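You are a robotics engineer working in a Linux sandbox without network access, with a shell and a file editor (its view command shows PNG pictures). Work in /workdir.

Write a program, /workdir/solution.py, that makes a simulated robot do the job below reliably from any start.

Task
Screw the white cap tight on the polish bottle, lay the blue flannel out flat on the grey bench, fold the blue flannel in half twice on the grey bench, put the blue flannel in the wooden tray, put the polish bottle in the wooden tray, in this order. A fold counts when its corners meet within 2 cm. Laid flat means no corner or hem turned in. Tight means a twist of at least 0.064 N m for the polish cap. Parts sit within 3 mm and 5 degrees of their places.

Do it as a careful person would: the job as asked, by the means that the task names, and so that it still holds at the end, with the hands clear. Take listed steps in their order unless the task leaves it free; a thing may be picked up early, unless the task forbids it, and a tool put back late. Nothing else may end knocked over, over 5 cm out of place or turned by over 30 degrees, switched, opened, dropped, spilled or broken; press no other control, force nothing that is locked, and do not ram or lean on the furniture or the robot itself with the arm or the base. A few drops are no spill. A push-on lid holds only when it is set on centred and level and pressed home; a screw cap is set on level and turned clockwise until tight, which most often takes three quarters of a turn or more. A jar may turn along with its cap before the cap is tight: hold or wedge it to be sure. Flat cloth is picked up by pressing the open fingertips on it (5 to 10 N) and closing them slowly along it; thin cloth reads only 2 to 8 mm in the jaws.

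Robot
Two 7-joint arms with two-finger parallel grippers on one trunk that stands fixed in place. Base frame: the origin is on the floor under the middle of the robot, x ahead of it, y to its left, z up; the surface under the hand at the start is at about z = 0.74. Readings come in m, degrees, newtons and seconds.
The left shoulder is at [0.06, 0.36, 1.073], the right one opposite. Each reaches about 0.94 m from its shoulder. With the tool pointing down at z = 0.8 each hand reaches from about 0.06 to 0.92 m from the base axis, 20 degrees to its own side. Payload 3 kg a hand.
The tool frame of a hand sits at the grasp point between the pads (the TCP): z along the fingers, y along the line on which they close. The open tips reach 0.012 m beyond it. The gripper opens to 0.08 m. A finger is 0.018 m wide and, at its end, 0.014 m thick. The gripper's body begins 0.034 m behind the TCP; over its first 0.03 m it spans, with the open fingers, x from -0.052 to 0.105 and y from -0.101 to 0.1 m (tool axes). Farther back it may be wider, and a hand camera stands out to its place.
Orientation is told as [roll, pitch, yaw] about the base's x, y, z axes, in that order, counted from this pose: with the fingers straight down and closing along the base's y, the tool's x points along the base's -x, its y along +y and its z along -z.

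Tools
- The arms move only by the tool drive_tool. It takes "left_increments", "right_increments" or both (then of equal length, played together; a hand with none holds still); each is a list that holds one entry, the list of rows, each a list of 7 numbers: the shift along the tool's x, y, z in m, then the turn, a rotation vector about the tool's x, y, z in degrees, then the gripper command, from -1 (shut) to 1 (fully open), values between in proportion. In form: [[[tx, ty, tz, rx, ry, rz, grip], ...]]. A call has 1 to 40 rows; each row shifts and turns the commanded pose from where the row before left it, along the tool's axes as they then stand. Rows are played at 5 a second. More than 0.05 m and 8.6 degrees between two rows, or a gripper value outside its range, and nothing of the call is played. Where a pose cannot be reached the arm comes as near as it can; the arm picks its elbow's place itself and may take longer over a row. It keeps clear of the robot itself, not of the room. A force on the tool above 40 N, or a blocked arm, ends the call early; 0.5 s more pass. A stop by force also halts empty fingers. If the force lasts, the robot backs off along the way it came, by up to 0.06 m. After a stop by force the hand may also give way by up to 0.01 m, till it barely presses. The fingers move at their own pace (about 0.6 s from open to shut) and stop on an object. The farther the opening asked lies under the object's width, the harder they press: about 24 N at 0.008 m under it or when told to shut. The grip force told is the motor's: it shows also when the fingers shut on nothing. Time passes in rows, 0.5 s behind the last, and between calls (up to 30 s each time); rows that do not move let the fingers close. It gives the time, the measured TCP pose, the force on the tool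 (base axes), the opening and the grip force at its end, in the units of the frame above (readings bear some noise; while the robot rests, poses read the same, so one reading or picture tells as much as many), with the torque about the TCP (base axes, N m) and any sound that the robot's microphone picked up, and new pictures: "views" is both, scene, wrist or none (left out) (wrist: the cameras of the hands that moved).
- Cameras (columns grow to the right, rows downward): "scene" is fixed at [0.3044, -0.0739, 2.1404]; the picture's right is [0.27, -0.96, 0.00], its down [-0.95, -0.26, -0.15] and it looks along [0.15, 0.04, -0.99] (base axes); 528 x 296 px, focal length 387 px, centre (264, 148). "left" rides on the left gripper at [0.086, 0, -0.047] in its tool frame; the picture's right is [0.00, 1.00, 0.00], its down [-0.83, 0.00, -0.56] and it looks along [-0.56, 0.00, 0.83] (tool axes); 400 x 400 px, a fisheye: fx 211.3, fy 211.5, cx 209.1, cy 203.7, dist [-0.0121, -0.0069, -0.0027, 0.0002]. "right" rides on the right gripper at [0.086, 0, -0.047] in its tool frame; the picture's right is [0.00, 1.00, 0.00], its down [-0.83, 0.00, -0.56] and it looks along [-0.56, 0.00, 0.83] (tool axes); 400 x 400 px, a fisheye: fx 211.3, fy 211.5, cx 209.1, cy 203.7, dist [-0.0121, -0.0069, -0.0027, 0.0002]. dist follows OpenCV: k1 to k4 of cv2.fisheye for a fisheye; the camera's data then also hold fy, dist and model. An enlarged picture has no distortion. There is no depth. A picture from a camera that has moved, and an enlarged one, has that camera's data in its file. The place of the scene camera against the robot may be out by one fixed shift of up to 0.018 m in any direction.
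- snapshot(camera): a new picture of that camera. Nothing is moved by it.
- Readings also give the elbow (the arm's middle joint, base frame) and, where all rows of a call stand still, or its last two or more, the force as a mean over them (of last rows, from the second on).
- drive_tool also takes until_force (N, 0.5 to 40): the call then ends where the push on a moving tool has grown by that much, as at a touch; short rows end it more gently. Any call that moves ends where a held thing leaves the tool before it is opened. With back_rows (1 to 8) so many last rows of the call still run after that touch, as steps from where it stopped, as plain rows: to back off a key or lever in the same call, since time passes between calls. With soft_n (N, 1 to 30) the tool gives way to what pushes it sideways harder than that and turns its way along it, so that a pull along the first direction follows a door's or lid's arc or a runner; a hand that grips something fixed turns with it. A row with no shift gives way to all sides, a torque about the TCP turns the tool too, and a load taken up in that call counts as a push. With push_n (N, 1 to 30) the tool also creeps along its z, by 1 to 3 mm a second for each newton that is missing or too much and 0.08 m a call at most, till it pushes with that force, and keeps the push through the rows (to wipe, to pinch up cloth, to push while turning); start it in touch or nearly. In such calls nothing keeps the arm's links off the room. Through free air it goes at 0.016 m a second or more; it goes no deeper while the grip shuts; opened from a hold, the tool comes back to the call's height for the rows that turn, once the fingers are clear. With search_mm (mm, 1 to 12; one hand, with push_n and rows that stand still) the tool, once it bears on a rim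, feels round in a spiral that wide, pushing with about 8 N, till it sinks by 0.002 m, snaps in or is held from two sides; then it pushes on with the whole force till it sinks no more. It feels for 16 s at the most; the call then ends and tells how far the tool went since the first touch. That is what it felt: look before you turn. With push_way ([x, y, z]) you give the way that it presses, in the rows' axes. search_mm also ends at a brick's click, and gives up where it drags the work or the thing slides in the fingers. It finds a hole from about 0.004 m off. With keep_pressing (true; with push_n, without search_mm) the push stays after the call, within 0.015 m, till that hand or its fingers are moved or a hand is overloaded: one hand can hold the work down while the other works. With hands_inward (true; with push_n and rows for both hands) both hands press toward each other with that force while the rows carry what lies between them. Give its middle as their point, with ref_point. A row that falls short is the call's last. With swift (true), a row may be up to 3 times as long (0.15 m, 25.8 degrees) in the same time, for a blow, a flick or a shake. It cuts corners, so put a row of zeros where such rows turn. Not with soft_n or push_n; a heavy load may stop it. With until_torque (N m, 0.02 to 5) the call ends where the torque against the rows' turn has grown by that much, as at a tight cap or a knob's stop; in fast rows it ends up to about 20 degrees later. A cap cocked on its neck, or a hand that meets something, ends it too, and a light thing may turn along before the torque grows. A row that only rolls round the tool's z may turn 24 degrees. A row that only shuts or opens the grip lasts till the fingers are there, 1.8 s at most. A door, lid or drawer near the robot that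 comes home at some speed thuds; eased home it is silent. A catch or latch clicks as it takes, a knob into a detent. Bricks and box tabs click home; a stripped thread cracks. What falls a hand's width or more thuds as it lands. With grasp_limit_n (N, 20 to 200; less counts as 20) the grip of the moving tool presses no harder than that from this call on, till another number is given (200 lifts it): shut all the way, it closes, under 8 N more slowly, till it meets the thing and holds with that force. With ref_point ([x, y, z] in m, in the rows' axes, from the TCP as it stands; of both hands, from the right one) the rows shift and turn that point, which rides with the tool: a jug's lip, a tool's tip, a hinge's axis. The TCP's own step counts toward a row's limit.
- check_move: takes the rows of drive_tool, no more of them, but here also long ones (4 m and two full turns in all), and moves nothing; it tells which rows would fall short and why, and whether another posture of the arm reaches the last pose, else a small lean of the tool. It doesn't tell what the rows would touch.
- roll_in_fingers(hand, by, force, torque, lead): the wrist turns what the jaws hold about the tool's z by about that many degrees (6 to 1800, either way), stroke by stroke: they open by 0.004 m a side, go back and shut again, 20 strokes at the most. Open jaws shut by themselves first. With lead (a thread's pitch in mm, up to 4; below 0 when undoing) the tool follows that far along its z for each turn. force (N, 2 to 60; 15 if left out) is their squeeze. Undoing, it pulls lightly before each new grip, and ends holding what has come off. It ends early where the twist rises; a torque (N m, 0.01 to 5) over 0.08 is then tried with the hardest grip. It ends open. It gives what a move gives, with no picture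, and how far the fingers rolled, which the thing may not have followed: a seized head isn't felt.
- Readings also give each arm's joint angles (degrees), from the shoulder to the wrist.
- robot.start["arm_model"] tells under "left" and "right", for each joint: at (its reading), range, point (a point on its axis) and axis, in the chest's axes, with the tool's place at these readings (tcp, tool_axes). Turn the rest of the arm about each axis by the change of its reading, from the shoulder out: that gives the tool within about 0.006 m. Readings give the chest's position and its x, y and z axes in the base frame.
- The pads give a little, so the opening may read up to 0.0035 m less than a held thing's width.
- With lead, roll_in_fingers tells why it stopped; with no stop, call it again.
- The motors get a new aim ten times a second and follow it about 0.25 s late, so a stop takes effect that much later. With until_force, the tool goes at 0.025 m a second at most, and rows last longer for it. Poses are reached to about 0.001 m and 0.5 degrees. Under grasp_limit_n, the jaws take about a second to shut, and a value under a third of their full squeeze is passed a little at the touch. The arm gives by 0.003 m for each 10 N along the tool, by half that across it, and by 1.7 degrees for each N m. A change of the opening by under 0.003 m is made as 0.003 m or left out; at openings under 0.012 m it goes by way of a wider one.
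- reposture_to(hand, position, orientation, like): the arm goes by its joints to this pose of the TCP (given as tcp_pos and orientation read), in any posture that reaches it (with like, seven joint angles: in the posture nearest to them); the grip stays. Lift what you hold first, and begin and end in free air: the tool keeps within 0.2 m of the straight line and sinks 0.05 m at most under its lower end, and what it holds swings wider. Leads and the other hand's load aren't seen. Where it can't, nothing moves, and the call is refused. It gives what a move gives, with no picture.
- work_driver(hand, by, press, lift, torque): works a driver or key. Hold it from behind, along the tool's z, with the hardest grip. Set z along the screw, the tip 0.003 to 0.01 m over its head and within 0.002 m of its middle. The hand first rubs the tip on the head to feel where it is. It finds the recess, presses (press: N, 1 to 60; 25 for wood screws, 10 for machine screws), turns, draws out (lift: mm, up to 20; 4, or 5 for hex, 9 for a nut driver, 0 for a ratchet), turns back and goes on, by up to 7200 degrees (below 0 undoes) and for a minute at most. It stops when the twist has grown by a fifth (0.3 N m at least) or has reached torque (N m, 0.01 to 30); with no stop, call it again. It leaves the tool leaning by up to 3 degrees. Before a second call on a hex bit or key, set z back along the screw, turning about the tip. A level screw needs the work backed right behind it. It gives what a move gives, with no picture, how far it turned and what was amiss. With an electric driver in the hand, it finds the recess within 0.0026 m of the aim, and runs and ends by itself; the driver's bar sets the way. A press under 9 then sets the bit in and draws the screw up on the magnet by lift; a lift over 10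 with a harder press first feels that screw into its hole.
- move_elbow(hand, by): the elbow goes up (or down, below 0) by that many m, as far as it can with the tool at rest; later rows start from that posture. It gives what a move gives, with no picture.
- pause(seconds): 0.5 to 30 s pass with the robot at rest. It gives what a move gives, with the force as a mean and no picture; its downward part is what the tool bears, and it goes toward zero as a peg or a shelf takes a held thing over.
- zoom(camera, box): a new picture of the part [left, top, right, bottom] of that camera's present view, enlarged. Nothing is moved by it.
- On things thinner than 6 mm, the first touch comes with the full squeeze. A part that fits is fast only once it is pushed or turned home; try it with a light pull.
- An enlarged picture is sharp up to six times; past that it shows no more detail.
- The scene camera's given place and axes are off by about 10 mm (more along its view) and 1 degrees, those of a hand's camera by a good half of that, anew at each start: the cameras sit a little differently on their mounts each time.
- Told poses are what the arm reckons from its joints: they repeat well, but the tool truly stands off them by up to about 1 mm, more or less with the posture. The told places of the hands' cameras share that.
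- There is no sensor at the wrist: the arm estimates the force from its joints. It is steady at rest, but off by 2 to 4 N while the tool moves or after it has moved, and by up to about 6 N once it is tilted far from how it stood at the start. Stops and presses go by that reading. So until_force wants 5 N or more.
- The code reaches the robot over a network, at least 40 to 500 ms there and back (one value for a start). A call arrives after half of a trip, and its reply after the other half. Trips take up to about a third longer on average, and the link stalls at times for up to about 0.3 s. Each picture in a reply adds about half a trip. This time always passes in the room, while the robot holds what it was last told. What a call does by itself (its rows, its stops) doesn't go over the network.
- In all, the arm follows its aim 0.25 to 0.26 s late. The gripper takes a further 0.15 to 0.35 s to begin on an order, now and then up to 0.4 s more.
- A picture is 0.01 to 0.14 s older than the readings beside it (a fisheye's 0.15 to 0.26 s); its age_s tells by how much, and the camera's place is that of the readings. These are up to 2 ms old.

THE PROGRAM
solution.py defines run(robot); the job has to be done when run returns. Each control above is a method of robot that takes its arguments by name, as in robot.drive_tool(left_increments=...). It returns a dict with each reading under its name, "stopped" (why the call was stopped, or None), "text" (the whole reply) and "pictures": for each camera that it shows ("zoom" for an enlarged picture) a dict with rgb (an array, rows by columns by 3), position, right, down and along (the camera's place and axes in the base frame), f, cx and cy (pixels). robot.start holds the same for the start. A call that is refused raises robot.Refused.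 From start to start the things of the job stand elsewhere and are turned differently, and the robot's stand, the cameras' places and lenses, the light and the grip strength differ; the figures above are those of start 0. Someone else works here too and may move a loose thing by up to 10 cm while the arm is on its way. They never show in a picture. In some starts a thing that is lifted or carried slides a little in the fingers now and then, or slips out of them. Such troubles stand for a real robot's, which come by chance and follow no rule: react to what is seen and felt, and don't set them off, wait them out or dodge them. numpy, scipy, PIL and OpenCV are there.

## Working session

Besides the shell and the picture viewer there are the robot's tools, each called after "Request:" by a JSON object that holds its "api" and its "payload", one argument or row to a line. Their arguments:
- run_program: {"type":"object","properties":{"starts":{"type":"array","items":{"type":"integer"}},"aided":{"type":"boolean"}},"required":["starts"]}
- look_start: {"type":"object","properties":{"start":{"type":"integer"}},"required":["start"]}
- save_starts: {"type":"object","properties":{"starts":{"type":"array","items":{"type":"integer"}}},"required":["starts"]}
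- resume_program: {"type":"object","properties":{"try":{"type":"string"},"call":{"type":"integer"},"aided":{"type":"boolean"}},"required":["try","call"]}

Start 0 reads:
time_s: 0.0
left_tcp_pos: [0.6523, 0.1092, 1.0344]
left_orientation: [0.0, 0.0, 0.0]
left_contact_force: [0.0, 0.0, 0.0]
left_ft_torque: [0.0, 0.0, 0.0]
left_width: 0.0799
left_grasp_force: 0.0
left_joint angles: [19.7, 18.3, 3.7, 99.5, -1.3, 62.3, 23.8]
left_elbow: [0.225, 0.2951, 1.3469]
right_tcp_pos: [0.479, -0.3764, 1.1101]
right_orientation: [0.0, 0.1, 0.1]
right_contact_force: [0.0, 0.0, 0.0]
right_ft_torque: [0.0, 0.0, 0.0]
right_width: 0.0799
right_grasp_force: 0.0
right_joint angles: [-1.3, -24.1, -0.9, 137.6, -0.4, 66.5, -2.0]
right_elbow: [0.007, -0.3599, 1.3949]
chest position: [-0.0, -0.0, 1.0731]
chest axes: [[1.0, 0.0004, 0.0], [-0.0004, 1.0, 0.0], [0.0, 0.0, 1.0]]
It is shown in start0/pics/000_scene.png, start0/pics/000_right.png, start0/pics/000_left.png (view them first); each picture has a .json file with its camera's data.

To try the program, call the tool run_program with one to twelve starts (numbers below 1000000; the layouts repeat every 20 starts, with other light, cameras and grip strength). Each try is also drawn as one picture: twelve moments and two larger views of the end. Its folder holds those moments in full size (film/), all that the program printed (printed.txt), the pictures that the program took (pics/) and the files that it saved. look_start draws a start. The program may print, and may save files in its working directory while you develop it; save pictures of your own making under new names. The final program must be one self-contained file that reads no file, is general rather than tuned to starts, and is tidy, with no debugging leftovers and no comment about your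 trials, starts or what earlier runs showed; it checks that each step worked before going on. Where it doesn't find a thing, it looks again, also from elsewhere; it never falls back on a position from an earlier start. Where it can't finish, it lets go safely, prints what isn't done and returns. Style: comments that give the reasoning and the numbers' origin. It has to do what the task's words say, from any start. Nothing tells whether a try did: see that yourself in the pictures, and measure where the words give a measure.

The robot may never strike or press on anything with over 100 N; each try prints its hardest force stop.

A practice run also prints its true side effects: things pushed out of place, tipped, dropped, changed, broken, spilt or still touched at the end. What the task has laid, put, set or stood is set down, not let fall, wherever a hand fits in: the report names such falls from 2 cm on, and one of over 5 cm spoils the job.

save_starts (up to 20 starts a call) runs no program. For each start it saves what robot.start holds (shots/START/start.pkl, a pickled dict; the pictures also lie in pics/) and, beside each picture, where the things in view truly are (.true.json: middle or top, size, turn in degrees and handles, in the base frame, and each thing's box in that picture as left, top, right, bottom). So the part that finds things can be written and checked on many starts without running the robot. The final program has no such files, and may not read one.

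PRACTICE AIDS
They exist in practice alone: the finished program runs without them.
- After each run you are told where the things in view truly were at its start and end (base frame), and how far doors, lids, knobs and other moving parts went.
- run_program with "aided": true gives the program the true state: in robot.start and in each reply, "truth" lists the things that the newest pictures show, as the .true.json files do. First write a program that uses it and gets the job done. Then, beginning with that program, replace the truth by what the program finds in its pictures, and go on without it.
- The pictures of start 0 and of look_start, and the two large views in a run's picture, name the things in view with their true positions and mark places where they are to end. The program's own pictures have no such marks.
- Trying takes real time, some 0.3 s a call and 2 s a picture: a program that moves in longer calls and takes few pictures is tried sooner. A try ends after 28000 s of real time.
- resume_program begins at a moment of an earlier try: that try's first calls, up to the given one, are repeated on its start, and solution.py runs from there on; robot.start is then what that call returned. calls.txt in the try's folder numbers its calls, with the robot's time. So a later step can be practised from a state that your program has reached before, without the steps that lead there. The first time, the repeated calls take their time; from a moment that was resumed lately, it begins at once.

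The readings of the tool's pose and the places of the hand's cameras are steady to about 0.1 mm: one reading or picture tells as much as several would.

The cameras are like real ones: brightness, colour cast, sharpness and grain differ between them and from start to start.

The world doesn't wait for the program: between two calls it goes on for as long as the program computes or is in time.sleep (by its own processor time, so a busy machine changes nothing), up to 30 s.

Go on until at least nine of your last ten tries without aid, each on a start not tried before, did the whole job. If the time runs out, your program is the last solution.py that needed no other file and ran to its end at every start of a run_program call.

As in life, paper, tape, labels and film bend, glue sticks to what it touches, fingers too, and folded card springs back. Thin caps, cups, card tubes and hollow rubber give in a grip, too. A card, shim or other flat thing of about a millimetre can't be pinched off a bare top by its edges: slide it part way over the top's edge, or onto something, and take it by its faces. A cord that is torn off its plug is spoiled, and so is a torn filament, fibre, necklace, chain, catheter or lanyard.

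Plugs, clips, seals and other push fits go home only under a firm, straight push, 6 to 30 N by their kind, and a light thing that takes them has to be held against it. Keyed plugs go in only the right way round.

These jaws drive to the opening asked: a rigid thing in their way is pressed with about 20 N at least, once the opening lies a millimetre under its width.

```bash
cd /workdir; ls -laR . | head -50; cat start0/pics/*.json; nproc; free -g; python3 -c "import cv2, numpy, scipy; print(cv2.__version__, numpy.__version__, scipy.__version__)"; pip list 2>/dev/null
```

```text
.:
total 16
drwxr-xr-x  4 agent agent 4096 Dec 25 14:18 .
drwxr-xr-x 22 root  root  4096 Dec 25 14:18 ..
drwxr-xr-x  2 agent agent 4096 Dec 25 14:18 pics
drwxr-xr-x  3 agent agent 4096 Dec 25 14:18 start0

./pics:
total 8
drwxr-xr-x 2 agent agent 4096 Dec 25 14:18 .
drwxr-xr-x 4 agent agent 4096 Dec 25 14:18 ..

./start0:
total 12
drwxr-xr-x 3 agent agent 4096 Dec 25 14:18 .
drwxr-xr-x 4 agent agent 4096 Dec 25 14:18 ..
drwxr-xr-x 2 agent agent 4096 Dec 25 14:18 pics

./start0/pics:
total 752
drwxr-xr-x 2 agent agent   4096 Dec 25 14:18 .
drwxr-xr-x 3 agent agent   4096 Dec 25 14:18 ..
-rw-r--r-- 1 agent agent    274 Jan  1  1970 000_left.json
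-rw-r--r-- 1 agent agent 210123 Jan  1  1970 000_left.png
-rw-r--r-- 1 agent agent    275 Jan  1  1970 000_right.json
-rw-r--r-- 1 agent agent 266973 Jan  1  1970 000_right.png
-rw-r--r-- 1 agent agent    199 Jan  1  1970 000_scene.json
-rw-r--r-- 1 agent agent 263634 Jan  1  1970 000_scene.png
{"position": [0.5664, 0.1087, 1.0813], "right": [-0.0013, 1.0, -0.0002], "down": [0.8268, 0.0012, 0.5626], "along": [0.5626, 0.0005, -0.8268], "f": 211.3, "cx": 209.1, "cy": 203.7, "fy": 211.5, "dist": [-0.0121, -0.0069, -0.0027, 0.0002], "model": "fisheye", "age_s": 0.231}{"position": [0.3945, -0.3756, 1.1576], "right": [-0.0022, 1.0, -0.0008], "down": [0.8275, 0.0022, 0.5614], "along": [0.5614, 0.0006, -0.8275], "f": 211.3, "cx": 209.1, "cy": 203.7, "fy": 211.5, "dist": [-0.0121, -0.0069, -0.0027, 0.0002], "model": "fisheye", "age_s": 0.225}{"position": [0.3044, -0.0739, 2.1404], "right": [0.2674, -0.9636, 0.0], "down": [-0.9523, -0.2643, -0.1529], "along": [0.1473, 0.0409, -0.9882], "f": 387.0, "cx": 264.0, "cy": 148.0, "age_s": 0.072}2
               total        used        free      shared  buff/cache   available
Mem:               3           0           3           0           0           3
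Swap:              0           0           0
4.12.0 2.3.5 1.16.1
```

View /workdir/start0/pics/000_scene.png

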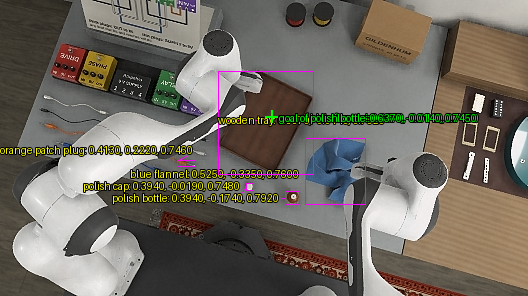

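View /workdir/start0/pics/000_left.png

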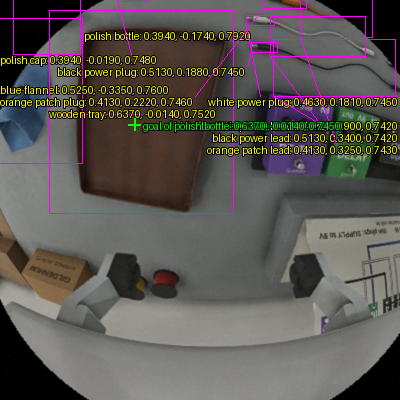

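View /workdir/start0/pics/000_right.png

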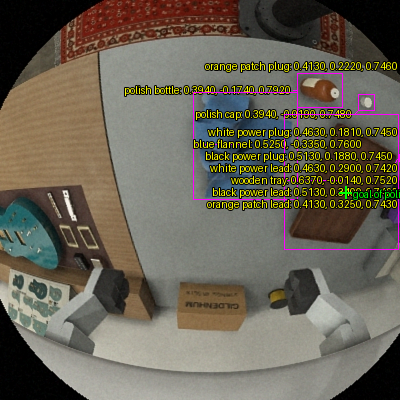

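Request:
{"api": "save_starts", "payload": {
  "starts": [0,1,2,3,4,5,6,7,8,9,10,11,12,13,14,15,16,17,18,19]
}}

```text
shots/0: start.pkl, pics/000_scene.true.json, pics/000_right.true.json, pics/000_left.true.json
shots/1: start.pkl, pics/000_scene.true.json, pics/000_right.true.json, pics/000_left.true.json
shots/2: start.pkl, pics/000_scene.true.json, pics/000_right.true.json, pics/000_left.true.json
shots/3: start.pkl, pics/000_scene.true.json, pics/000_right.true.json, pics/000_left.true.json
shots/4: start.pkl, pics/000_scene.true.json, pics/000_right.true.json, pics/000_left.true.json
shots/5: start.pkl, pics/000_scene.true.json, pics/000_right.true.json, pics/000_left.true.json
shots/6: start.pkl, pics/000_scene.true.json, pics/000_right.true.json, pics/000_left.true.json
shots/7: start.pkl, pics/000_scene.true.json, pics/000_right.true.json, pics/000_left.true.json
shots/8: start.pkl, pics/000_scene.true.json, pics/000_right.true.json, pics/000_left.true.json
shots/9: start.pkl, pics/000_scene.true.json, pics/000_right.true.json, pics/000_left.true.json
shots/10: start.pkl, pics/000_scene.true.json, pics/000_right.true.json, pics/000_left.true.json
shots/11: start.pkl, pics/000_scene.true.json, pics/000_right.true.json, pics/000_left.true.json
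shots/12: start.pkl, pics/000_scene.true.json, pics/000_right.true.json, pics/000_left.true.json
shots/13: start.pkl, pics/000_scene.true.json, pics/000_right.true.json, pics/000_left.true.json
shots/14: start.pkl, pics/000_scene.true.json, pics/000_right.true.json, pics/000_left.true.json
shots/15: start.pkl, pics/000_scene.true.json, pics/000_right.true.json, pics/000_left.true.json
shots/16: start.pkl, pics/000_scene.true.json, pics/000_right.true.json, pics/000_left.true.json
shots/17: start.pkl, pics/000_scene.true.json, pics/000_right.true.json, pics/000_left.true.json
shots/18: start.pkl, pics/000_scene.true.json, pics/000_right.true.json, pics/000_left.true.json
shots/19: start.pkl, pics/000_scene.true.json, pics/000_right.true.json, pics/000_left.true.json
```

```bash
cd /workdir; ls -R shots/0; cat shots/0/pics/000_scene.true.json; python3 -c "
import pickle
s=pickle.load(open('shots/0/start.pkl','rb'))
for k,v in s.items():
    if k=='pictures':
        for c,p in v.items(): print(c,{a:(b if a!='rgb' else b.shape) for a,b in p.items()})
    else: print(k,repr(v))
"; python3 --version; which gcc g++ cc; python3 -c "import mujoco"; python3 -c "import matplotlib"; python3 -c "import torch"; python3 -c "import sklearn"; python3 -c "import skimage"
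```

```text
shots/0:
pics
start.pkl

shots/0/pics:
000_left.json
000_left.png
000_left.true.json
000_right.json
000_right.png
000_right.true.json
000_scene.json
000_scene.png
000_scene.true.json
{"time_s": 0.0, "things": [{"name": "polish bottle", "centre": [0.394, -0.174, 0.792], "size": [0.042, 0.042, 0.104], "yaw": -141.0, "tilt": 0, "foot_top_z": [0.74, 0.844], "box": [285, 191, 299, 204]}, {"name": "polish cap", "centre": [0.394, -0.019, 0.748], "size": [0.025, 0.025, 0.017], "yaw": 93.0, "tilt": 0, "foot_top_z": [0.74, 0.757], "box": [246, 183, 253, 190]}, {"name": "blue flannel", "centre": [0.525, -0.335, 0.76], "corners": [[0.472, -0.205, 0.742], [0.429, -0.388, 0.741], [0.657, -0.385, 0.745], [0.618, -0.24, 0.743]], "top_z": 0.801, "own_corners": [[0.427, -0.298, 0.741], [0.526, -0.342, 0.741], [0.657, -0.385, 0.745], [0.472, -0.205, 0.742]], "lies_open": 0.3, "box": [305, 138, 365, 204]}, {"name": "grey bench", "top": [0.745, 0.118, 0.74], "size": [1.42, 0.87], "yaw": -90.0}, {"name": "care tray", "top": [0.637, -0.014, 0.745], "size": [0.225, 0.31], "yaw": -102.0}, {"name": "wooden tray", "centre": [0.637, -0.014, 0.752], "size": [0.235, 0.32, 0.025], "yaw": -102.0, "tilt": 0, "foot_top_z": [0.74, 0.765], "box": [218, 71, 313, 174]}, {"name": "black power plug", "centre": [0.513, 0.188, 0.745], "size": [0.01, 0.01, 0.04], "yaw": -170.0, "tilt": 90, "foot_top_z": [0.74, 0.75]}, {"name": "white power plug", "centre": [0.463, 0.181, 0.745], "size": [0.01, 0.01, 0.04], "yaw": -168.0, "tilt": 90, "foot_top_z": [0.74, 0.75]}, {"name": "white power lead", "centre": [0.463, 0.29, 0.742], "corners": [[0.463, 0.381, 0.745], [0.463, 0.199, 0.745], [0.463, 0.199, 0.745], [0.463, 0.381, 0.745]], "top_z": 0.745}, {"name": "orange patch plug", "centre": [0.413, 0.222, 0.746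], "size": [0.013, 0.013, 0.066], "yaw": -160.0, "tilt": 90, "foot_top_z": [0.74, 0.753], "box": [177, 160, 195, 166]}, {"name": "black power lead", "centre": [0.513, 0.34, 0.742], "corners": [[0.513, 0.475, 0.745], [0.513, 0.206, 0.745], [0.513, 0.206, 0.745], [0.513, 0.475, 0.745]], "top_z": 0.745}, {"name": "orange patch lead", "centre": [0.413, 0.325, 0.743], "corners": [[0.413, 0.397, 0.747], [0.413, 0.253, 0.747], [0.413, 0.253, 0.747], [0.413, 0.397, 0.747]], "top_z": 0.747}]}stopped None
text 'time_s: 0.0\nleft_tcp_pos: [0.6523, 0.1092, 1.0344]\nleft_orientation: [0.0, 0.0, 0.0]\nleft_contact_force: [0.0, 0.0, 0.0]\nleft_ft_torque: [0.0, 0.0, 0.0]\nleft_width: 0.0799\nleft_grasp_force: 0.0\nleft_joint angles: [19.7, 18.3, 3.7, 99.5, -1.3, 62.3, 23.8]\nleft_elbow: [0.225, 0.2951, 1.3469]\nright_tcp_pos: [0.479, -0.3764, 1.1101]\nright_orientation: [0.0, 0.1, 0.1]\nright_contact_force: [0.0, 0.0, 0.0]\nright_ft_torque: [0.0, 0.0, 0.0]\nright_width: 0.0799\nright_grasp_force: 0.0\nright_joint angles: [-1.3, -24.1, -0.9, 137.6, -0.4, 66.5, -2.0]\nright_elbow: [0.007, -0.3599, 1.3949]\nchest position: [-0.0, -0.0, 1.0731]\nchest axes: [[1.0, 0.0004, 0.0], [-0.0004, 1.0, 0.0], [0.0, 0.0, 1.0]]'
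time_s 0.0
left_tcp_pos [0.6523, 0.1092, 1.0344]
left_orientation [0.0, 0.0, 0.0]
left_contact_force [0.0, 0.0, 0.0]
left_ft_torque [0.0, 0.0, 0.0]
left_width 0.0799
left_grasp_force 0.0
left_joint angles [19.7, 18.3, 3.7, 99.5, -1.3, 62.3, 23.8]
left_elbow [0.225, 0.2951, 1.3469]
right_tcp_pos [0.479, -0.3764, 1.1101]
right_orientation [0.0, 0.1, 0.1]
right_contact_force [0.0, 0.0, 0.0]
right_ft_torque [0.0, 0.0, 0.0]
right_width 0.0799
right_grasp_force 0.0
right_joint angles [-1.3, -24.1, -0.9, 137.6, -0.4, 66.5, -2.0]
right_elbow [0.007, -0.3599, 1.3949]
chest position [-0.0, -0.0, 1.0731]
chest axes [[1.0, 0.0004, 0.0], [-0.0004, 1.0, 0.0], [0.0, 0.0, 1.0]]
scene {'position': array([ 0.3044, -0.0739,  2.1404]), 'right': array([ 0.2674, -0.9636,  0.    ]), 'down': array([-0.9523, -0.2643, -0.1529]), 'along': array([ 0.1473,  0.0409, -0.9882]), 'f': 387.0, 'cx': 264.0, 'cy': 148.0, 'age_s': 0.072, 'rgb': (296, 528, 3)}
right {'position': array([ 0.3945, -0.3756,  1.1576]), 'right': array([-2.2e-03,  1.0e+00, -8.0e-04]), 'down': array([0.8275, 0.0022, 0.5614]), 'along': array([ 5.614e-01,  6.000e-04, -8.275e-01]), 'f': 211.3, 'cx': 209.1, 'cy': 203.7, 'fy': 211.5, 'dist': array([-0.0121, -0.0069, -0.0027,  0.0002]), 'model': 'fisheye', 'age_s': 0.225, 'rgb': (400, 400, 3)}
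left {'position': array([0.5664, 0.1087, 1.0813]), 'right': array([-1.3e-03,  1.0e+00, -2.0e-04]), 'down': array([0.8268, 0.0012, 0.5626]), 'along': array([ 5.626e-01,  5.000e-04, -8.268e-01]), 'f': 211.3, 'cx': 209.1, 'cy': 203.7, 'fy': 211.5, 'dist': array([-0.0121, -0.0069, -0.0027,  0.0002]), 'model': 'fisheye', 'age_s': 0.231, 'rgb': (400, 400, 3)}
arm_model {'left': {'at': [19.71, 18.29, 3.66, 99.49, -1.3, 62.28, 23.79], 'range': [[-164.0, 164.0], [-99.0, 99.0], [-164.0, 164.0], [6.0, 174.0], [-164.0, 164.0], [-33.0, 179.0], [-209.0, 119.0]], 'point': [[0.06, 0.36, 0.0], [0.06, 0.36, 0.0], [0.1534, 0.3265, 0.3], [0.2252, 0.2952, 0.2742], [0.572, 0.1443, 0.1684], [0.572, 0.1443, 0.1684], [0.6525, 0.1089, 0.0614]], 'axis': [[0.0, 0.0, -1.0], [0.3373, 0.9414, 0.0], [-0.2955, 0.1059, -0.9495], [0.3937, 0.919, -0.0201], [-0.8098, 0.357, 0.4656], [0.4034, 0.915, 0.0], [0.0004, -0.0002, 1.0]], 'slides': [False, False, False, False, False, False, False], 'tcp': [0.6525, 0.1089, -0.0386], 'tool_axes': [[-1.0, 0.0, 0.0004], [0.0, 1.0, 0.0002], [-0.0004, 0.0002, -1.0]]}, 'right': {'at': [-1.3, -24.06, -0.86, 137.62, -0.42, 66.53, -1.96], 'range': [[-164.0, 164.0], [-99.0, 99.0], [-164.0, 164.0], [6.0, 174.0], [-164.0, 164.0], [-33.0, 179.0], [-209.0, 119.0]], 'point': [[0.06, -0.36, 0.0], [0.06, -0.36, 0.0], [-0.0688, -0.3571, 0.2885], [0.0065, -0.36, 0.3222], [0.3912, -0.3736, 0.2443], [0.3912, -0.3736, 0.2443], [0.479, -0.3766, 0.1372]], 'axis': [[0.0, 0.0, 1.0], [0.0227, 0.9997, 0.0], [-0.4076, 0.0092, 0.9131], [0.0364, 0.9993, 0.0061], [0.9161, -0.0309, -0.3997], [0.0334, 0.9994, -0.0007], [-0.0017, -0.0006, -1.0]], 'slides': [False, False, False, False, False, False, False], 'tcp': [0.4788, -0.3766, 0.0372], 'tool_axes': [[-1.0, -0.0008, 0.0017], [-0.0008, 1.0, -0.0006],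 [-0.0017, -0.0006, -1.0]]}}
Python 3.13.15which: no gcc in (/usr/local/sbin:/usr/local/bin:/usr/sbin:/usr/bin:/sbin:/bin)
which: no g++ in (/usr/local/sbin:/usr/local/bin:/usr/sbin:/usr/bin:/sbin:/bin)
which: no cc in (/usr/local/sbin:/usr/local/bin:/usr/sbin:/usr/bin:/sbin:/bin)
Traceback (most recent call last):
  File "<string>", line 1, in <module>
    import matplotlib
ModuleNotFoundError: No module named 'matplotlib'
Traceback (most recent call last):
  File "<string>", line 1, in <module>
    import torch
ModuleNotFoundError: No module named 'torch'
Traceback (most recent call last):
  File "<string>", line 1, in <module>
    import sklearn
ModuleNotFoundError: No module named 'sklearn'
Traceback (most recent call last):
  File "<string>", line 1, in <module>
    import skimage
ModuleNotFoundError: No module named 'skimage'
```

```bash
cd /workdir; mkdir -p dev; cat > dev/ov.py <<'E'
import pickle, json, numpy as np, cv2
ims=[]
for i in range(20):
    s=pickle.load(open(f'shots/{i}/start.pkl','rb'))
    im=s['pictures']['scene']['rgb'][:,:,::-1].copy()
    cv2.putText(im,str(i),(5,20),0,0.7,(0,255,255),2)
    ims.append(im)
    t=json.load(open(f'shots/{i}/pics/000_scene.true.json'))
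    print('==',i,s['left_tcp_pos'],s['left_orientation'],s['right_tcp_pos'],s['right_orientation'],s['pictures']['scene']['position'],s['pictures']['scene']['f'])
    for th in t['things']:
        if th['name'] in('polish bottle','polish cap','blue flannel','grey bench','wooden tray'):
            print('  ',{k:v for k,v in th.items() if k not in('box','corners','tilt')})
    print('   others',[th['name'] for th in t['things'] if th['name'] not in('polish bottle','polish cap','blue flannel','grey bench','wooden tray')])
for k in range(2):
    a=ims[k*10:k*10+10]+[np.zeros_like(ims[0])]*2
    cv2.imwrite(f'dev/ov{k}.png',np.vstack([np.hstack(a[r*3:r*3+3]) for r in range(4)]))
E
python3 dev/ov.py
```

```text
== 0 [0.6523, 0.1092, 1.0344] [0.0, 0.0, 0.0] [0.479, -0.3764, 1.1101] [0.0, 0.1, 0.1] [ 0.3044 -0.0739  2.1404] 387.0
   {'name': 'polish bottle', 'centre': [0.394, -0.174, 0.792], 'size': [0.042, 0.042, 0.104], 'yaw': -141.0, 'foot_top_z': [0.74, 0.844]}
   {'name': 'polish cap', 'centre': [0.394, -0.019, 0.748], 'size': [0.025, 0.025, 0.017], 'yaw': 93.0, 'foot_top_z': [0.74, 0.757]}
   {'name': 'blue flannel', 'centre': [0.525, -0.335, 0.76], 'top_z': 0.801, 'own_corners': [[0.427, -0.298, 0.741], [0.526, -0.342, 0.741], [0.657, -0.385, 0.745], [0.472, -0.205, 0.742]], 'lies_open': 0.3}
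   {'name': 'grey bench', 'top': [0.745, 0.118, 0.74], 'size': [1.42, 0.87], 'yaw': -90.0}
   {'name': 'wooden tray', 'centre': [0.637, -0.014, 0.752], 'size': [0.235, 0.32, 0.025], 'yaw': -102.0, 'foot_top_z': [0.74, 0.765]}
   others ['care tray', 'black power plug', 'white power plug', 'white power lead', 'orange patch plug', 'black power lead', 'orange patch lead']
== 1 [0.6639, 0.1655, 1.106] [0.0, 0.1, 0.0] [0.5421, -0.245, 1.0239] [0.0, 0.0, 0.1] [ 0.6552 -0.0811  2.1437] 366.1
   {'name': 'polish bottle', 'centre': [0.41, 0.143, 0.792], 'size': [0.042, 0.042, 0.104], 'yaw': 175.0, 'foot_top_z': [0.74, 0.844]}
   {'name': 'polish cap', 'centre': [0.323, -0.166, 0.748], 'size': [0.025, 0.025, 0.017], 'yaw': -79.0, 'foot_top_z': [0.74, 0.757]}
   {'name': 'blue flannel', 'centre': [0.58, -0.366, 0.763], 'top_z': 0.821, 'own_corners': [[0.465, -0.386, 0.742], [0.584, -0.436, 0.741], [0.711, -0.37, 0.742], [0.541, -0.248, 0.742]], 'lies_open': 0.26}
   {'name': 'grey bench', 'top': [0.745, 0.118, 0.74], 'size': [1.42, 0.87], 'yaw': -90.0}
   {'name': 'wooden tray', 'centre': [0.617, 0.022, 0.752], 'size': [0.235, 0.32, 0.025], 'yaw': -88.0, 'foot_top_z': [0.74, 0.765]}
   others ['care tray', 'black power plug', 'white power plug', 'black power lead', 'white power lead', 'wiring chart', 'orange patch plug']
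== 2 [0.5072, 0.2208, 1.0683] [0.0, 0.0, 0.1] [0.5133, -0.3218, 1.0339] [0.0, 0.0, 0.2] [ 0.8797 -0.0923  1.7172] 310.5
   {'name': 'polish bottle', 'centre': [0.516, -0.016, 0.792], 'size': [0.042, 0.042, 0.104], 'yaw': 176.0, 'foot_top_z': [0.74, 0.844]}
   {'name': 'polish cap', 'centre': [0.501, 0.063, 0.748], 'size': [0.025, 0.025, 0.017], 'yaw': 168.0, 'foot_top_z': [0.74, 0.757]}
   {'name': 'blue flannel', 'centre': [0.626, -0.328, 0.762], 'top_z': 0.81, 'own_corners': [[0.529, -0.381, 0.741], [0.64, -0.357, 0.741], [0.775, -0.292, 0.741], [0.554, -0.227, 0.741]], 'lies_open': 0.3}
   {'name': 'grey bench', 'top': [0.795, 0.168, 0.74], 'size': [1.42, 0.87], 'yaw': -90.0}
   {'name': 'wooden tray', 'centre': [0.748, 0.082, 0.752], 'size': [0.235, 0.32, 0.025], 'yaw': -91.0, 'foot_top_z': [0.74, 0.765]}
   others ['care tray', 'white power plug', 'black power plug', 'orange patch plug', 'white power lead', 'orange patch lead', 'blue patch plug', 'black power lead', 'white power plug', 'orange patch plug', 'black power plug']
== 3 [0.5068, 0.3024, 1.0876] [0.0, 0.0, 0.0] [0.5257, -0.2034, 1.0744] [0.0, 0.0, -0.1] [ 0.6182 -0.0989  2.1818] 406.6
   {'name': 'polish bottle', 'centre': [0.44, 0.303, 0.792], 'size': [0.042, 0.042, 0.104], 'yaw': -131.0, 'foot_top_z': [0.74, 0.844]}
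   {'name': 'polish cap', 'centre': [0.459, -0.03, 0.748], 'size': [0.025, 0.025, 0.017], 'yaw': -88.0, 'foot_top_z': [0.74, 0.757]}
   {'name': 'blue flannel', 'centre': [0.628, -0.258, 0.763], 'top_z': 0.815, 'own_corners': [[0.536, -0.249, 0.741], [0.633, -0.282, 0.741], [0.773, -0.258, 0.741], [0.571, -0.129, 0.742]], 'lies_open': 0.29}
   {'name': 'grey bench', 'top': [0.845, 0.218, 0.74], 'size': [1.42, 0.87], 'yaw': -90.0}
   {'name': 'wooden tray', 'centre': [0.712, 0.104, 0.752], 'size': [0.235, 0.32, 0.025], 'yaw': -87.0, 'foot_top_z': [0.74, 0.765]}
   others ['care tray', 'orange patch plug', 'white power plug', 'black power plug', 'white power lead', 'blue patch plug', 'orange patch lead', 'black power lead', 'white power plug', 'orange patch plug', 'black power plug']
== 4 [0.481, 0.0658, 1.0442] [-0.1, -0.1, 0.0] [0.533, -0.3042, 1.123] [0.0, 0.0, 0.1] [ 0.8714 -0.1926  2.0813] 396.6
   {'name': 'polish bottle', 'centre': [0.369, -0.094, 0.792], 'size': [0.042, 0.042, 0.104], 'yaw': 57.0, 'foot_top_z': [0.74, 0.844]}
   {'name': 'polish cap', 'centre': [0.367, -0.018, 0.748], 'size': [0.025, 0.025, 0.017], 'yaw': -88.0, 'foot_top_z': [0.74, 0.757]}
   {'name': 'blue flannel', 'centre': [0.528, -0.339, 0.76], 'top_z': 0.807, 'own_corners': [[0.443, -0.304, 0.741], [0.52, -0.339, 0.741], [0.641, -0.416, 0.741], [0.529, -0.196, 0.742]], 'lies_open': 0.27}
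   {'name': 'grey bench', 'top': [0.745, 0.118, 0.74], 'size': [1.42, 0.87], 'yaw': -90.0}
   {'name': 'wooden tray', 'centre': [0.617, -0.018, 0.752], 'size': [0.235, 0.32, 0.025], 'yaw': -87.0, 'foot_top_z': [0.74, 0.765]}
   others ['care tray', 'white power plug', 'black power plug', 'orange patch plug', 'white power lead', 'orange patch lead', 'blue patch plug', 'black power lead', 'white power plug']
== 5 [0.4918, 0.2717, 1.1068] [0.0, 0.1, 0.1] [0.646, -0.1647, 1.0221] [0.0, 0.0, 0.1] [ 0.1853 -0.0183  2.1011] 406.6
   {'name': 'polish bottle', 'centre': [0.4, 0.237, 0.792], 'size': [0.042, 0.042, 0.104], 'yaw': 36.0, 'foot_top_z': [0.74, 0.844]}
   {'name': 'polish cap', 'centre': [0.41, 0.013, 0.748], 'size': [0.025, 0.025, 0.017], 'yaw': 6.0, 'foot_top_z': [0.74, 0.757]}
   {'name': 'blue flannel', 'centre': [0.506, -0.22, 0.761], 'top_z': 0.819, 'own_corners': [[0.414, -0.228, 0.741], [0.495, -0.26, 0.741], [0.653, -0.213, 0.742], [0.443, -0.087, 0.741]], 'lies_open': 0.26}
   {'name': 'grey bench', 'top': [0.695, 0.268, 0.74], 'size': [1.42, 0.87], 'yaw': -90.0}
   {'name': 'wooden tray', 'centre': [0.633, 0.154, 0.752], 'size': [0.235, 0.32, 0.025], 'yaw': -90.0, 'foot_top_z': [0.74, 0.765]}
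   others ['care tray', 'black power plug', 'white power plug', 'orange patch plug', 'white power lead', 'black power lead', 'orange patch lead', 'string stock case', 'blue patch plug']
== 6 [0.5256, -0.0012, 1.123] [0.0, -0.1, 0.1] [0.4196, -0.3119, 1.1114] [0.0, 0.0, 0.1] [0.8229 0.1643 2.0762] 406.6
   {'name': 'polish bottle', 'centre': [0.388, -0.249, 0.792], 'size': [0.042, 0.042, 0.104], 'yaw': -69.0, 'foot_top_z': [0.74, 0.844]}
   {'name': 'polish cap', 'centre': [0.295, 0.136, 0.748], 'size': [0.025, 0.025, 0.017], 'yaw': -64.0, 'foot_top_z': [0.74, 0.757]}
   {'name': 'blue flannel', 'centre': [0.446, -0.411, 0.761], 'top_z': 0.811, 'own_corners': [[0.353, -0.383, 0.741], [0.434, -0.452, 0.741], [0.58, -0.476, 0.741], [0.445, -0.323, 0.742]], 'lies_open': 0.27}
   {'name': 'grey bench', 'top': [0.695, 0.068, 0.74], 'size': [1.42, 0.87], 'yaw': -90.0}
   {'name': 'wooden tray', 'centre': [0.507, -0.062, 0.752], 'size': [0.235, 0.32, 0.025], 'yaw': -84.0, 'foot_top_z': [0.74, 0.765]}
   others ['care tray', 'black power plug', 'white power plug', 'orange patch plug']
== 7 [0.585, 0.1845, 1.1209] [0.0, 0.0, 0.0] [0.5668, -0.3714, 1.0423] [0.0, 0.0, 0.1] [0.421  0.0111 1.7452] 354.1
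   {'name': 'polish bottle', 'centre': [0.481, -0.01, 0.792], 'size': [0.042, 0.042, 0.104], 'yaw': -101.0, 'foot_top_z': [0.74, 0.844]}
   {'name': 'polish cap', 'centre': [0.36, 0.113, 0.748], 'size': [0.025, 0.025, 0.017], 'yaw': 0.0, 'foot_top_z': [0.74, 0.757]}
   {'name': 'blue flannel', 'centre': [0.601, -0.403, 0.761], 'top_z': 0.806, 'own_corners': [[0.482, -0.393, 0.741], [0.585, -0.449, 0.741], [0.736, -0.438, 0.741], [0.574, -0.265, 0.741]], 'lies_open': 0.28}
   {'name': 'grey bench', 'top': [0.745, 0.118, 0.74], 'size': [1.42, 0.87], 'yaw': -90.0}
   {'name': 'wooden tray', 'centre': [0.717, 0.012, 0.752], 'size': [0.235, 0.32, 0.025], 'yaw': -79.0, 'foot_top_z': [0.74, 0.765]}
   others ['care tray', 'black power plug', 'white power plug', 'white power lead', 'orange patch plug', 'black power lead', 'orange patch lead']
== 8 [0.4716, 0.421, 1.1156] [0.0, 0.0, -0.1] [0.4094, -0.0378, 1.1097] [0.1, -0.1, 0.0] [0.5447 0.207  1.7872] 332.1
   {'name': 'polish bottle', 'centre': [0.403, 0.234, 0.792], 'size': [0.042, 0.042, 0.104], 'yaw': 45.0, 'foot_top_z': [0.74, 0.844]}
   {'name': 'polish cap', 'centre': [0.438, 0.05, 0.748], 'size': [0.025, 0.025, 0.017], 'yaw': -119.0, 'foot_top_z': [0.74, 0.757]}
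   {'name': 'blue flannel', 'centre': [0.472, -0.076, 0.764], 'top_z': 0.809, 'own_corners': [[0.365, -0.058, 0.741], [0.463, -0.117, 0.745], [0.582, -0.109, 0.741], [0.419, 0.05, 0.759]], 'lies_open': 0.26}
   {'name': 'grey bench', 'top': [0.695, 0.368, 0.74], 'size': [1.42, 0.87], 'yaw': -90.0}
   {'name': 'wooden tray', 'centre': [0.619, 0.265, 0.752], 'size': [0.235, 0.32, 0.025], 'yaw': -88.0, 'foot_top_z': [0.74, 0.765]}
   others ['care tray', 'black power plug', 'white power plug', 'orange patch plug', 'white power lead', 'black power lead', 'orange patch lead', 'blue patch plug', 'white power plug']
== 9 [0.5737, 0.2378, 1.0595] [0.0, 0.0, 0.0] [0.6077, -0.2755, 1.0534] [0.0, 0.0, 0.0] [0.4696 0.0455 1.7873] 286.5
   {'name': 'polish bottle', 'centre': [0.487, 0.132, 0.792], 'size': [0.042, 0.042, 0.104], 'yaw': -23.0, 'foot_top_z': [0.74, 0.844]}
   {'name': 'polish cap', 'centre': [0.476, 0.044, 0.748], 'size': [0.025, 0.025, 0.017], 'yaw': -137.0, 'foot_top_z': [0.74, 0.757]}
   {'name': 'blue flannel', 'centre': [0.569, -0.316, 0.759], 'top_z': 0.81, 'own_corners': [[0.478, -0.305, 0.741], [0.571, -0.332, 0.741], [0.723, -0.343, 0.741], [0.52, -0.197, 0.744]], 'lies_open': 0.3}
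   {'name': 'grey bench', 'top': [0.795, 0.168, 0.74], 'size': [1.42, 0.87], 'yaw': -90.0}
   {'name': 'wooden tray', 'centre': [0.721, 0.029, 0.752], 'size': [0.235, 0.32, 0.025], 'yaw': -92.0, 'foot_top_z': [0.74, 0.765]}
   others ['care tray', 'black power plug', 'white power plug', 'orange patch plug', 'white power lead', 'black power lead', 'orange patch lead', 'blue patch plug', 'white power plug', 'orange patch plug', 'black power plug']
== 10 [0.4782, 0.0825, 1.0564] [0.0, 0.0, 0.0] [0.519, -0.3531, 1.0442] [0.0, 0.0, 0.0] [ 0.6438 -0.1428  2.1453] 334.7
   {'name': 'polish bottle', 'centre': [0.317, 0.033, 0.792], 'size': [0.042, 0.042, 0.104], 'yaw': -2.0, 'foot_top_z': [0.74, 0.844]}
   {'name': 'polish cap', 'centre': [0.322, -0.068, 0.748], 'size': [0.025, 0.025, 0.017], 'yaw': -65.0, 'foot_top_z': [0.74, 0.757]}
   {'name': 'blue flannel', 'centre': [0.526, -0.468, 0.763], 'top_z': 0.817, 'own_corners': [[0.434, -0.427, 0.75], [0.52, -0.465, 0.741], [0.678, -0.508, 0.741], [0.493, -0.341, 0.741]], 'lies_open': 0.29}
   {'name': 'grey bench', 'top': [0.695, 0.068, 0.74], 'size': [1.42, 0.87], 'yaw': -90.0}
   {'name': 'wooden tray', 'centre': [0.544, -0.04, 0.752], 'size': [0.235, 0.32, 0.025], 'yaw': -93.0, 'foot_top_z': [0.74, 0.765]}
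   others ['care tray', 'black power plug', 'white power plug', 'orange patch plug', 'white power lead', 'black power lead', 'orange patch lead', 'blue patch plug', 'white power plug', 'orange patch plug']
== 11 [0.5995, 0.1965, 1.0703] [0.0, 0.1, -0.1] [0.5226, -0.2549, 1.0495] [0.0, 0.0, 0.0] [ 0.719  -0.0641  1.7774] 282.4
   {'name': 'polish bottle', 'centre': [0.545, -0.062, 0.792], 'size': [0.042, 0.042, 0.104], 'yaw': 104.0, 'foot_top_z': [0.74, 0.844]}
   {'name': 'polish cap', 'centre': [0.501, 0.181, 0.748], 'size': [0.025, 0.025, 0.017], 'yaw': 133.0, 'foot_top_z': [0.74, 0.757]}
   {'name': 'blue flannel', 'centre': [0.633, -0.283, 0.763], 'top_z': 0.804, 'own_corners': [[0.533, -0.324, 0.741], [0.627, -0.351, 0.742], [0.698, -0.316, 0.786], [0.608, -0.183, 0.741]], 'lies_open': 0.24}
   {'name': 'grey bench', 'top': [0.845, 0.218, 0.74], 'size': [1.42, 0.87], 'yaw': -90.0}
   {'name': 'wooden tray', 'centre': [0.766, 0.106, 0.752], 'size': [0.235, 0.32, 0.025], 'yaw': -79.0, 'foot_top_z': [0.74, 0.765]}
   others ['care tray', 'black power plug', 'white power plug', 'orange patch plug', 'white power lead', 'orange patch lead', 'black power lead', 'blue patch plug', 'white power plug']
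== 12 [0.5355, 0.1903, 1.0442] [0.0, 0.0, 0.2] [0.5635, -0.2707, 1.0259] [0.0, 0.0, 0.1] [ 0.8093 -0.3119  1.7249] 230.8
   {'name': 'polish bottle', 'centre': [0.501, 0.05, 0.792], 'size': [0.042, 0.042, 0.104], 'yaw': -123.0, 'foot_top_z': [0.74, 0.844]}
   {'name': 'polish cap', 'centre': [0.529, -0.101, 0.748], 'size': [0.025, 0.025, 0.017], 'yaw': -112.0, 'foot_top_z': [0.74, 0.757]}
   {'name': 'blue flannel', 'centre': [0.675, -0.376, 0.76], 'top_z': 0.8, 'own_corners': [[0.578, -0.386, 0.741], [0.66, -0.435, 0.752], [0.844, -0.366, 0.741], [0.605, -0.249, 0.741]], 'lies_open': 0.31}
   {'name': 'grey bench', 'top': [0.845, 0.118, 0.74], 'size': [1.42, 0.87], 'yaw': -90.0}
   {'name': 'wooden tray', 'centre': [0.751, 0.013, 0.752], 'size': [0.235, 0.32, 0.025], 'yaw': -85.0, 'foot_top_z': [0.74, 0.765]}
   others ['care tray', 'white power plug', 'orange patch plug', 'black power plug', 'white power lead', 'blue patch plug', 'orange patch lead', 'black power lead', 'white power plug', 'orange patch plug', 'black power plug']
== 13 [0.4984, 0.2764, 1.1242] [0.0, 0.0, 0.0] [0.5543, -0.1331, 1.1156] [0.0, 0.0, 0.1] [ 0.6235 -0.1298  2.1688] 390.0
   {'name': 'polish bottle', 'centre': [0.458, 0.246, 0.792], 'size': [0.042, 0.042, 0.104], 'yaw': 60.0, 'foot_top_z': [0.74, 0.844]}
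   {'name': 'polish cap', 'centre': [0.437, -0.029, 0.748], 'size': [0.025, 0.025, 0.017], 'yaw': 97.0, 'foot_top_z': [0.74, 0.757]}
   {'name': 'blue flannel', 'centre': [0.611, -0.256, 0.762], 'top_z': 0.808, 'own_corners': [[0.509, -0.25, 0.741], [0.598, -0.299, 0.741], [0.744, -0.275, 0.742], [0.568, -0.139, 0.742]], 'lies_open': 0.26}
   {'name': 'grey bench', 'top': [0.845, 0.218, 0.74], 'size': [1.42, 0.87], 'yaw': -90.0}
   others ['care tray', 'orange patch plug', 'white power plug', 'black power plug', 'blue patch plug', 'white power lead', 'orange patch lead', 'black power lead', 'white power plug', 'orange patch plug']
== 14 [0.5427, 0.1342, 1.0453] [0.0, 0.0, 0.0] [0.609, -0.292, 1.0393] [-0.1, 0.1, 0.0] [0.3683 0.1845 2.1549] 406.6
   {'name': 'polish bottle', 'centre': [0.339, -0.012, 0.792], 'size': [0.042, 0.042, 0.104], 'yaw': -171.0, 'foot_top_z': [0.74, 0.844]}
   {'name': 'polish cap', 'centre': [0.35, 0.172, 0.748], 'size': [0.025, 0.025, 0.017], 'yaw': 135.0, 'foot_top_z': [0.74, 0.757]}
   {'name': 'blue flannel', 'centre': [0.538, -0.293, 0.763], 'top_z': 0.815, 'own_corners': [[0.432, -0.298, 0.742], [0.521, -0.297, 0.741], [0.703, -0.276, 0.741], [0.468, -0.177, 0.741]], 'lies_open': 0.3}
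   {'name': 'grey bench', 'top': [0.695, 0.168, 0.74], 'size': [1.42, 0.87], 'yaw': -90.0}
   {'name': 'wooden tray', 'centre': [0.559, 0.051, 0.752], 'size': [0.235, 0.32, 0.025], 'yaw': -82.0, 'foot_top_z': [0.74, 0.765]}
   others ['care tray', 'black power plug', 'white power plug', 'orange patch plug', 'white power lead', 'black power lead', 'orange patch lead', 'blue patch plug']
== 15 [0.4374, 0.2708, 1.0398] [0.0, 0.0, 0.0] [0.5126, -0.22, 1.0323] [0.0, 0.1, 0.0] [0.4228 0.1956 1.8157] 289.4
   {'name': 'polish bottle', 'centre': [0.301, -0.013, 0.792], 'size': [0.042, 0.042, 0.104], 'yaw': 111.0, 'foot_top_z': [0.74, 0.844]}
   {'name': 'polish cap', 'centre': [0.374, 0.246, 0.748], 'size': [0.025, 0.025, 0.017], 'yaw': 87.0, 'foot_top_z': [0.74, 0.757]}
   {'name': 'blue flannel', 'centre': [0.481, -0.213, 0.761], 'top_z': 0.807, 'own_corners': [[0.384, -0.225, 0.741], [0.477, -0.272, 0.741], [0.612, -0.256, 0.744], [0.468, -0.115, 0.741]], 'lies_open': 0.29}
   {'name': 'grey bench', 'top': [0.695, 0.268, 0.74], 'size': [1.42, 0.87], 'yaw': -90.0}
   {'name': 'wooden tray', 'centre': [0.609, 0.136, 0.752], 'size': [0.235, 0.32, 0.025], 'yaw': -97.0, 'foot_top_z': [0.74, 0.765]}
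   others ['care tray', 'white power plug', 'black power plug', 'orange patch plug', 'white power lead', 'orange patch lead', 'black power lead', 'blue patch plug', 'white power plug', 'orange patch plug']
== 16 [0.606, 0.1572, 1.1181] [0.0, 0.0, 0.1] [0.4321, -0.3863, 1.0651] [0.0, 0.0, 0.1] [ 0.6278 -0.3222  1.7943] 292.3
   {'name': 'polish bottle', 'centre': [0.49, 0.028, 0.792], 'size': [0.042, 0.042, 0.104], 'yaw': -33.0, 'foot_top_z': [0.74, 0.844]}
   {'name': 'polish cap', 'centre': [0.463, -0.165, 0.748], 'size': [0.025, 0.025, 0.017], 'yaw': 167.0, 'foot_top_z': [0.74, 0.757]}
   {'name': 'blue flannel', 'centre': [0.707, -0.456, 0.761], 'top_z': 0.801, 'own_corners': [[0.611, -0.439, 0.741], [0.69, -0.506, 0.741], [0.854, -0.495, 0.741], [0.699, -0.363, 0.741]], 'lies_open': 0.3}
   {'name': 'grey bench', 'top': [0.845, 0.018, 0.74], 'size': [1.42, 0.87], 'yaw': -90.0}
   others ['care tray', 'white power lead', 'black power plug', 'white power plug', 'orange patch plug', 'black power lead', 'orange patch lead', 'blue patch plug', 'white power plug', 'orange patch plug', 'black power plug', 'pedalboard']
== 17 [0.4078, 0.0474, 1.0873] [0.0, 0.0, 0.1] [0.4547, -0.3113, 1.0513] [0.0, 0.1, 0.1] [ 0.7274 -0.1421  1.7503] 354.0
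   {'name': 'polish bottle', 'centre': [0.34, 0.04, 0.792], 'size': [0.042, 0.042, 0.104], 'yaw': -111.0, 'foot_top_z': [0.74, 0.844]}
   {'name': 'polish cap', 'centre': [0.374, -0.279, 0.748], 'size': [0.025, 0.025, 0.017], 'yaw': -169.0, 'foot_top_z': [0.74, 0.757]}
   {'name': 'blue flannel', 'centre': [0.497, -0.387, 0.76], 'top_z': 0.818, 'own_corners': [[0.417, -0.353, 0.741], [0.493, -0.399, 0.741], [0.645, -0.44, 0.741], [0.486, -0.247, 0.744]], 'lies_open': 0.3}
   {'name': 'grey bench', 'top': [0.695, 0.068, 0.74], 'size': [1.42, 0.87], 'yaw': -90.0}
   {'name': 'wooden tray', 'centre': [0.634, -0.026, 0.752], 'size': [0.235, 0.32, 0.025], 'yaw': -91.0, 'foot_top_z': [0.74, 0.765]}
   others ['care tray', 'white power plug', 'black power plug', 'orange patch plug', 'white power lead', 'blue patch plug', 'orange patch lead', 'black power lead']
== 18 [0.5972, 0.2378, 1.0808] [0.0, 0.0, 0.0] [0.5891, -0.247, 1.0637] [0.0, 0.0, 0.1] [0.629  0.0164 1.7883] 299.3
   {'name': 'polish bottle', 'centre': [0.486, 0.027, 0.792], 'size': [0.042, 0.042, 0.104], 'yaw': 108.0, 'foot_top_z': [0.74, 0.844]}
   {'name': 'polish cap', 'centre': [0.472, 0.155, 0.748], 'size': [0.025, 0.025, 0.017], 'yaw': -35.0, 'foot_top_z': [0.74, 0.757]}
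   {'name': 'blue flannel', 'centre': [0.658, -0.278, 0.761], 'top_z': 0.811, 'own_corners': [[0.556, -0.257, 0.741], [0.629, -0.322, 0.745], [0.807, -0.307, 0.741], [0.613, -0.148, 0.741]], 'lies_open': 0.3}
   {'name': 'grey bench', 'top': [0.795, 0.168, 0.74], 'size': [1.42, 0.87], 'yaw': -90.0}
   {'name': 'wooden tray', 'centre': [0.728, 0.034, 0.752], 'size': [0.235, 0.32, 0.025], 'yaw': -91.0, 'foot_top_z': [0.74, 0.765]}
   others ['care tray', 'black power plug', 'white power plug', 'orange patch plug', 'white power lead', 'black power lead', 'orange patch lead', 'blue patch plug', 'white power plug', 'orange patch plug', 'pedalboard']
== 19 [0.6202, 0.1408, 1.1239] [0.0, 0.0, 0.1] [0.5071, -0.3755, 1.1223] [0.0, 0.0, 0.1] [ 0.7541 -0.0216  1.7803] 320.1
   {'name': 'polish bottle', 'centre': [0.439, -0.214, 0.792], 'size': [0.042, 0.042, 0.104], 'yaw': 175.0, 'foot_top_z': [0.74, 0.844]}
   {'name': 'polish cap', 'centre': [0.428, 0.15, 0.748], 'size': [0.025, 0.025, 0.017], 'yaw': 65.0, 'foot_top_z': [0.74, 0.757]}
   {'name': 'blue flannel', 'centre': [0.679, -0.339, 0.762], 'top_z': 0.809, 'own_corners': [[0.573, -0.322, 0.741], [0.671, -0.38, 0.741], [0.821, -0.379, 0.741], [0.64, -0.197, 0.741]], 'lies_open': 0.27}
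   {'name': 'grey bench', 'top': [0.795, 0.118, 0.74], 'size': [1.42, 0.87], 'yaw': -90.0}
   {'name': 'wooden tray', 'centre': [0.619, -0.018, 0.752], 'size': [0.235, 0.32, 0.025], 'yaw': -91.0, 'foot_top_z': [0.74, 0.765]}
   others ['care tray', 'black power plug', 'white power plug', 'orange patch plug', 'white power lead', 'black power lead']
```

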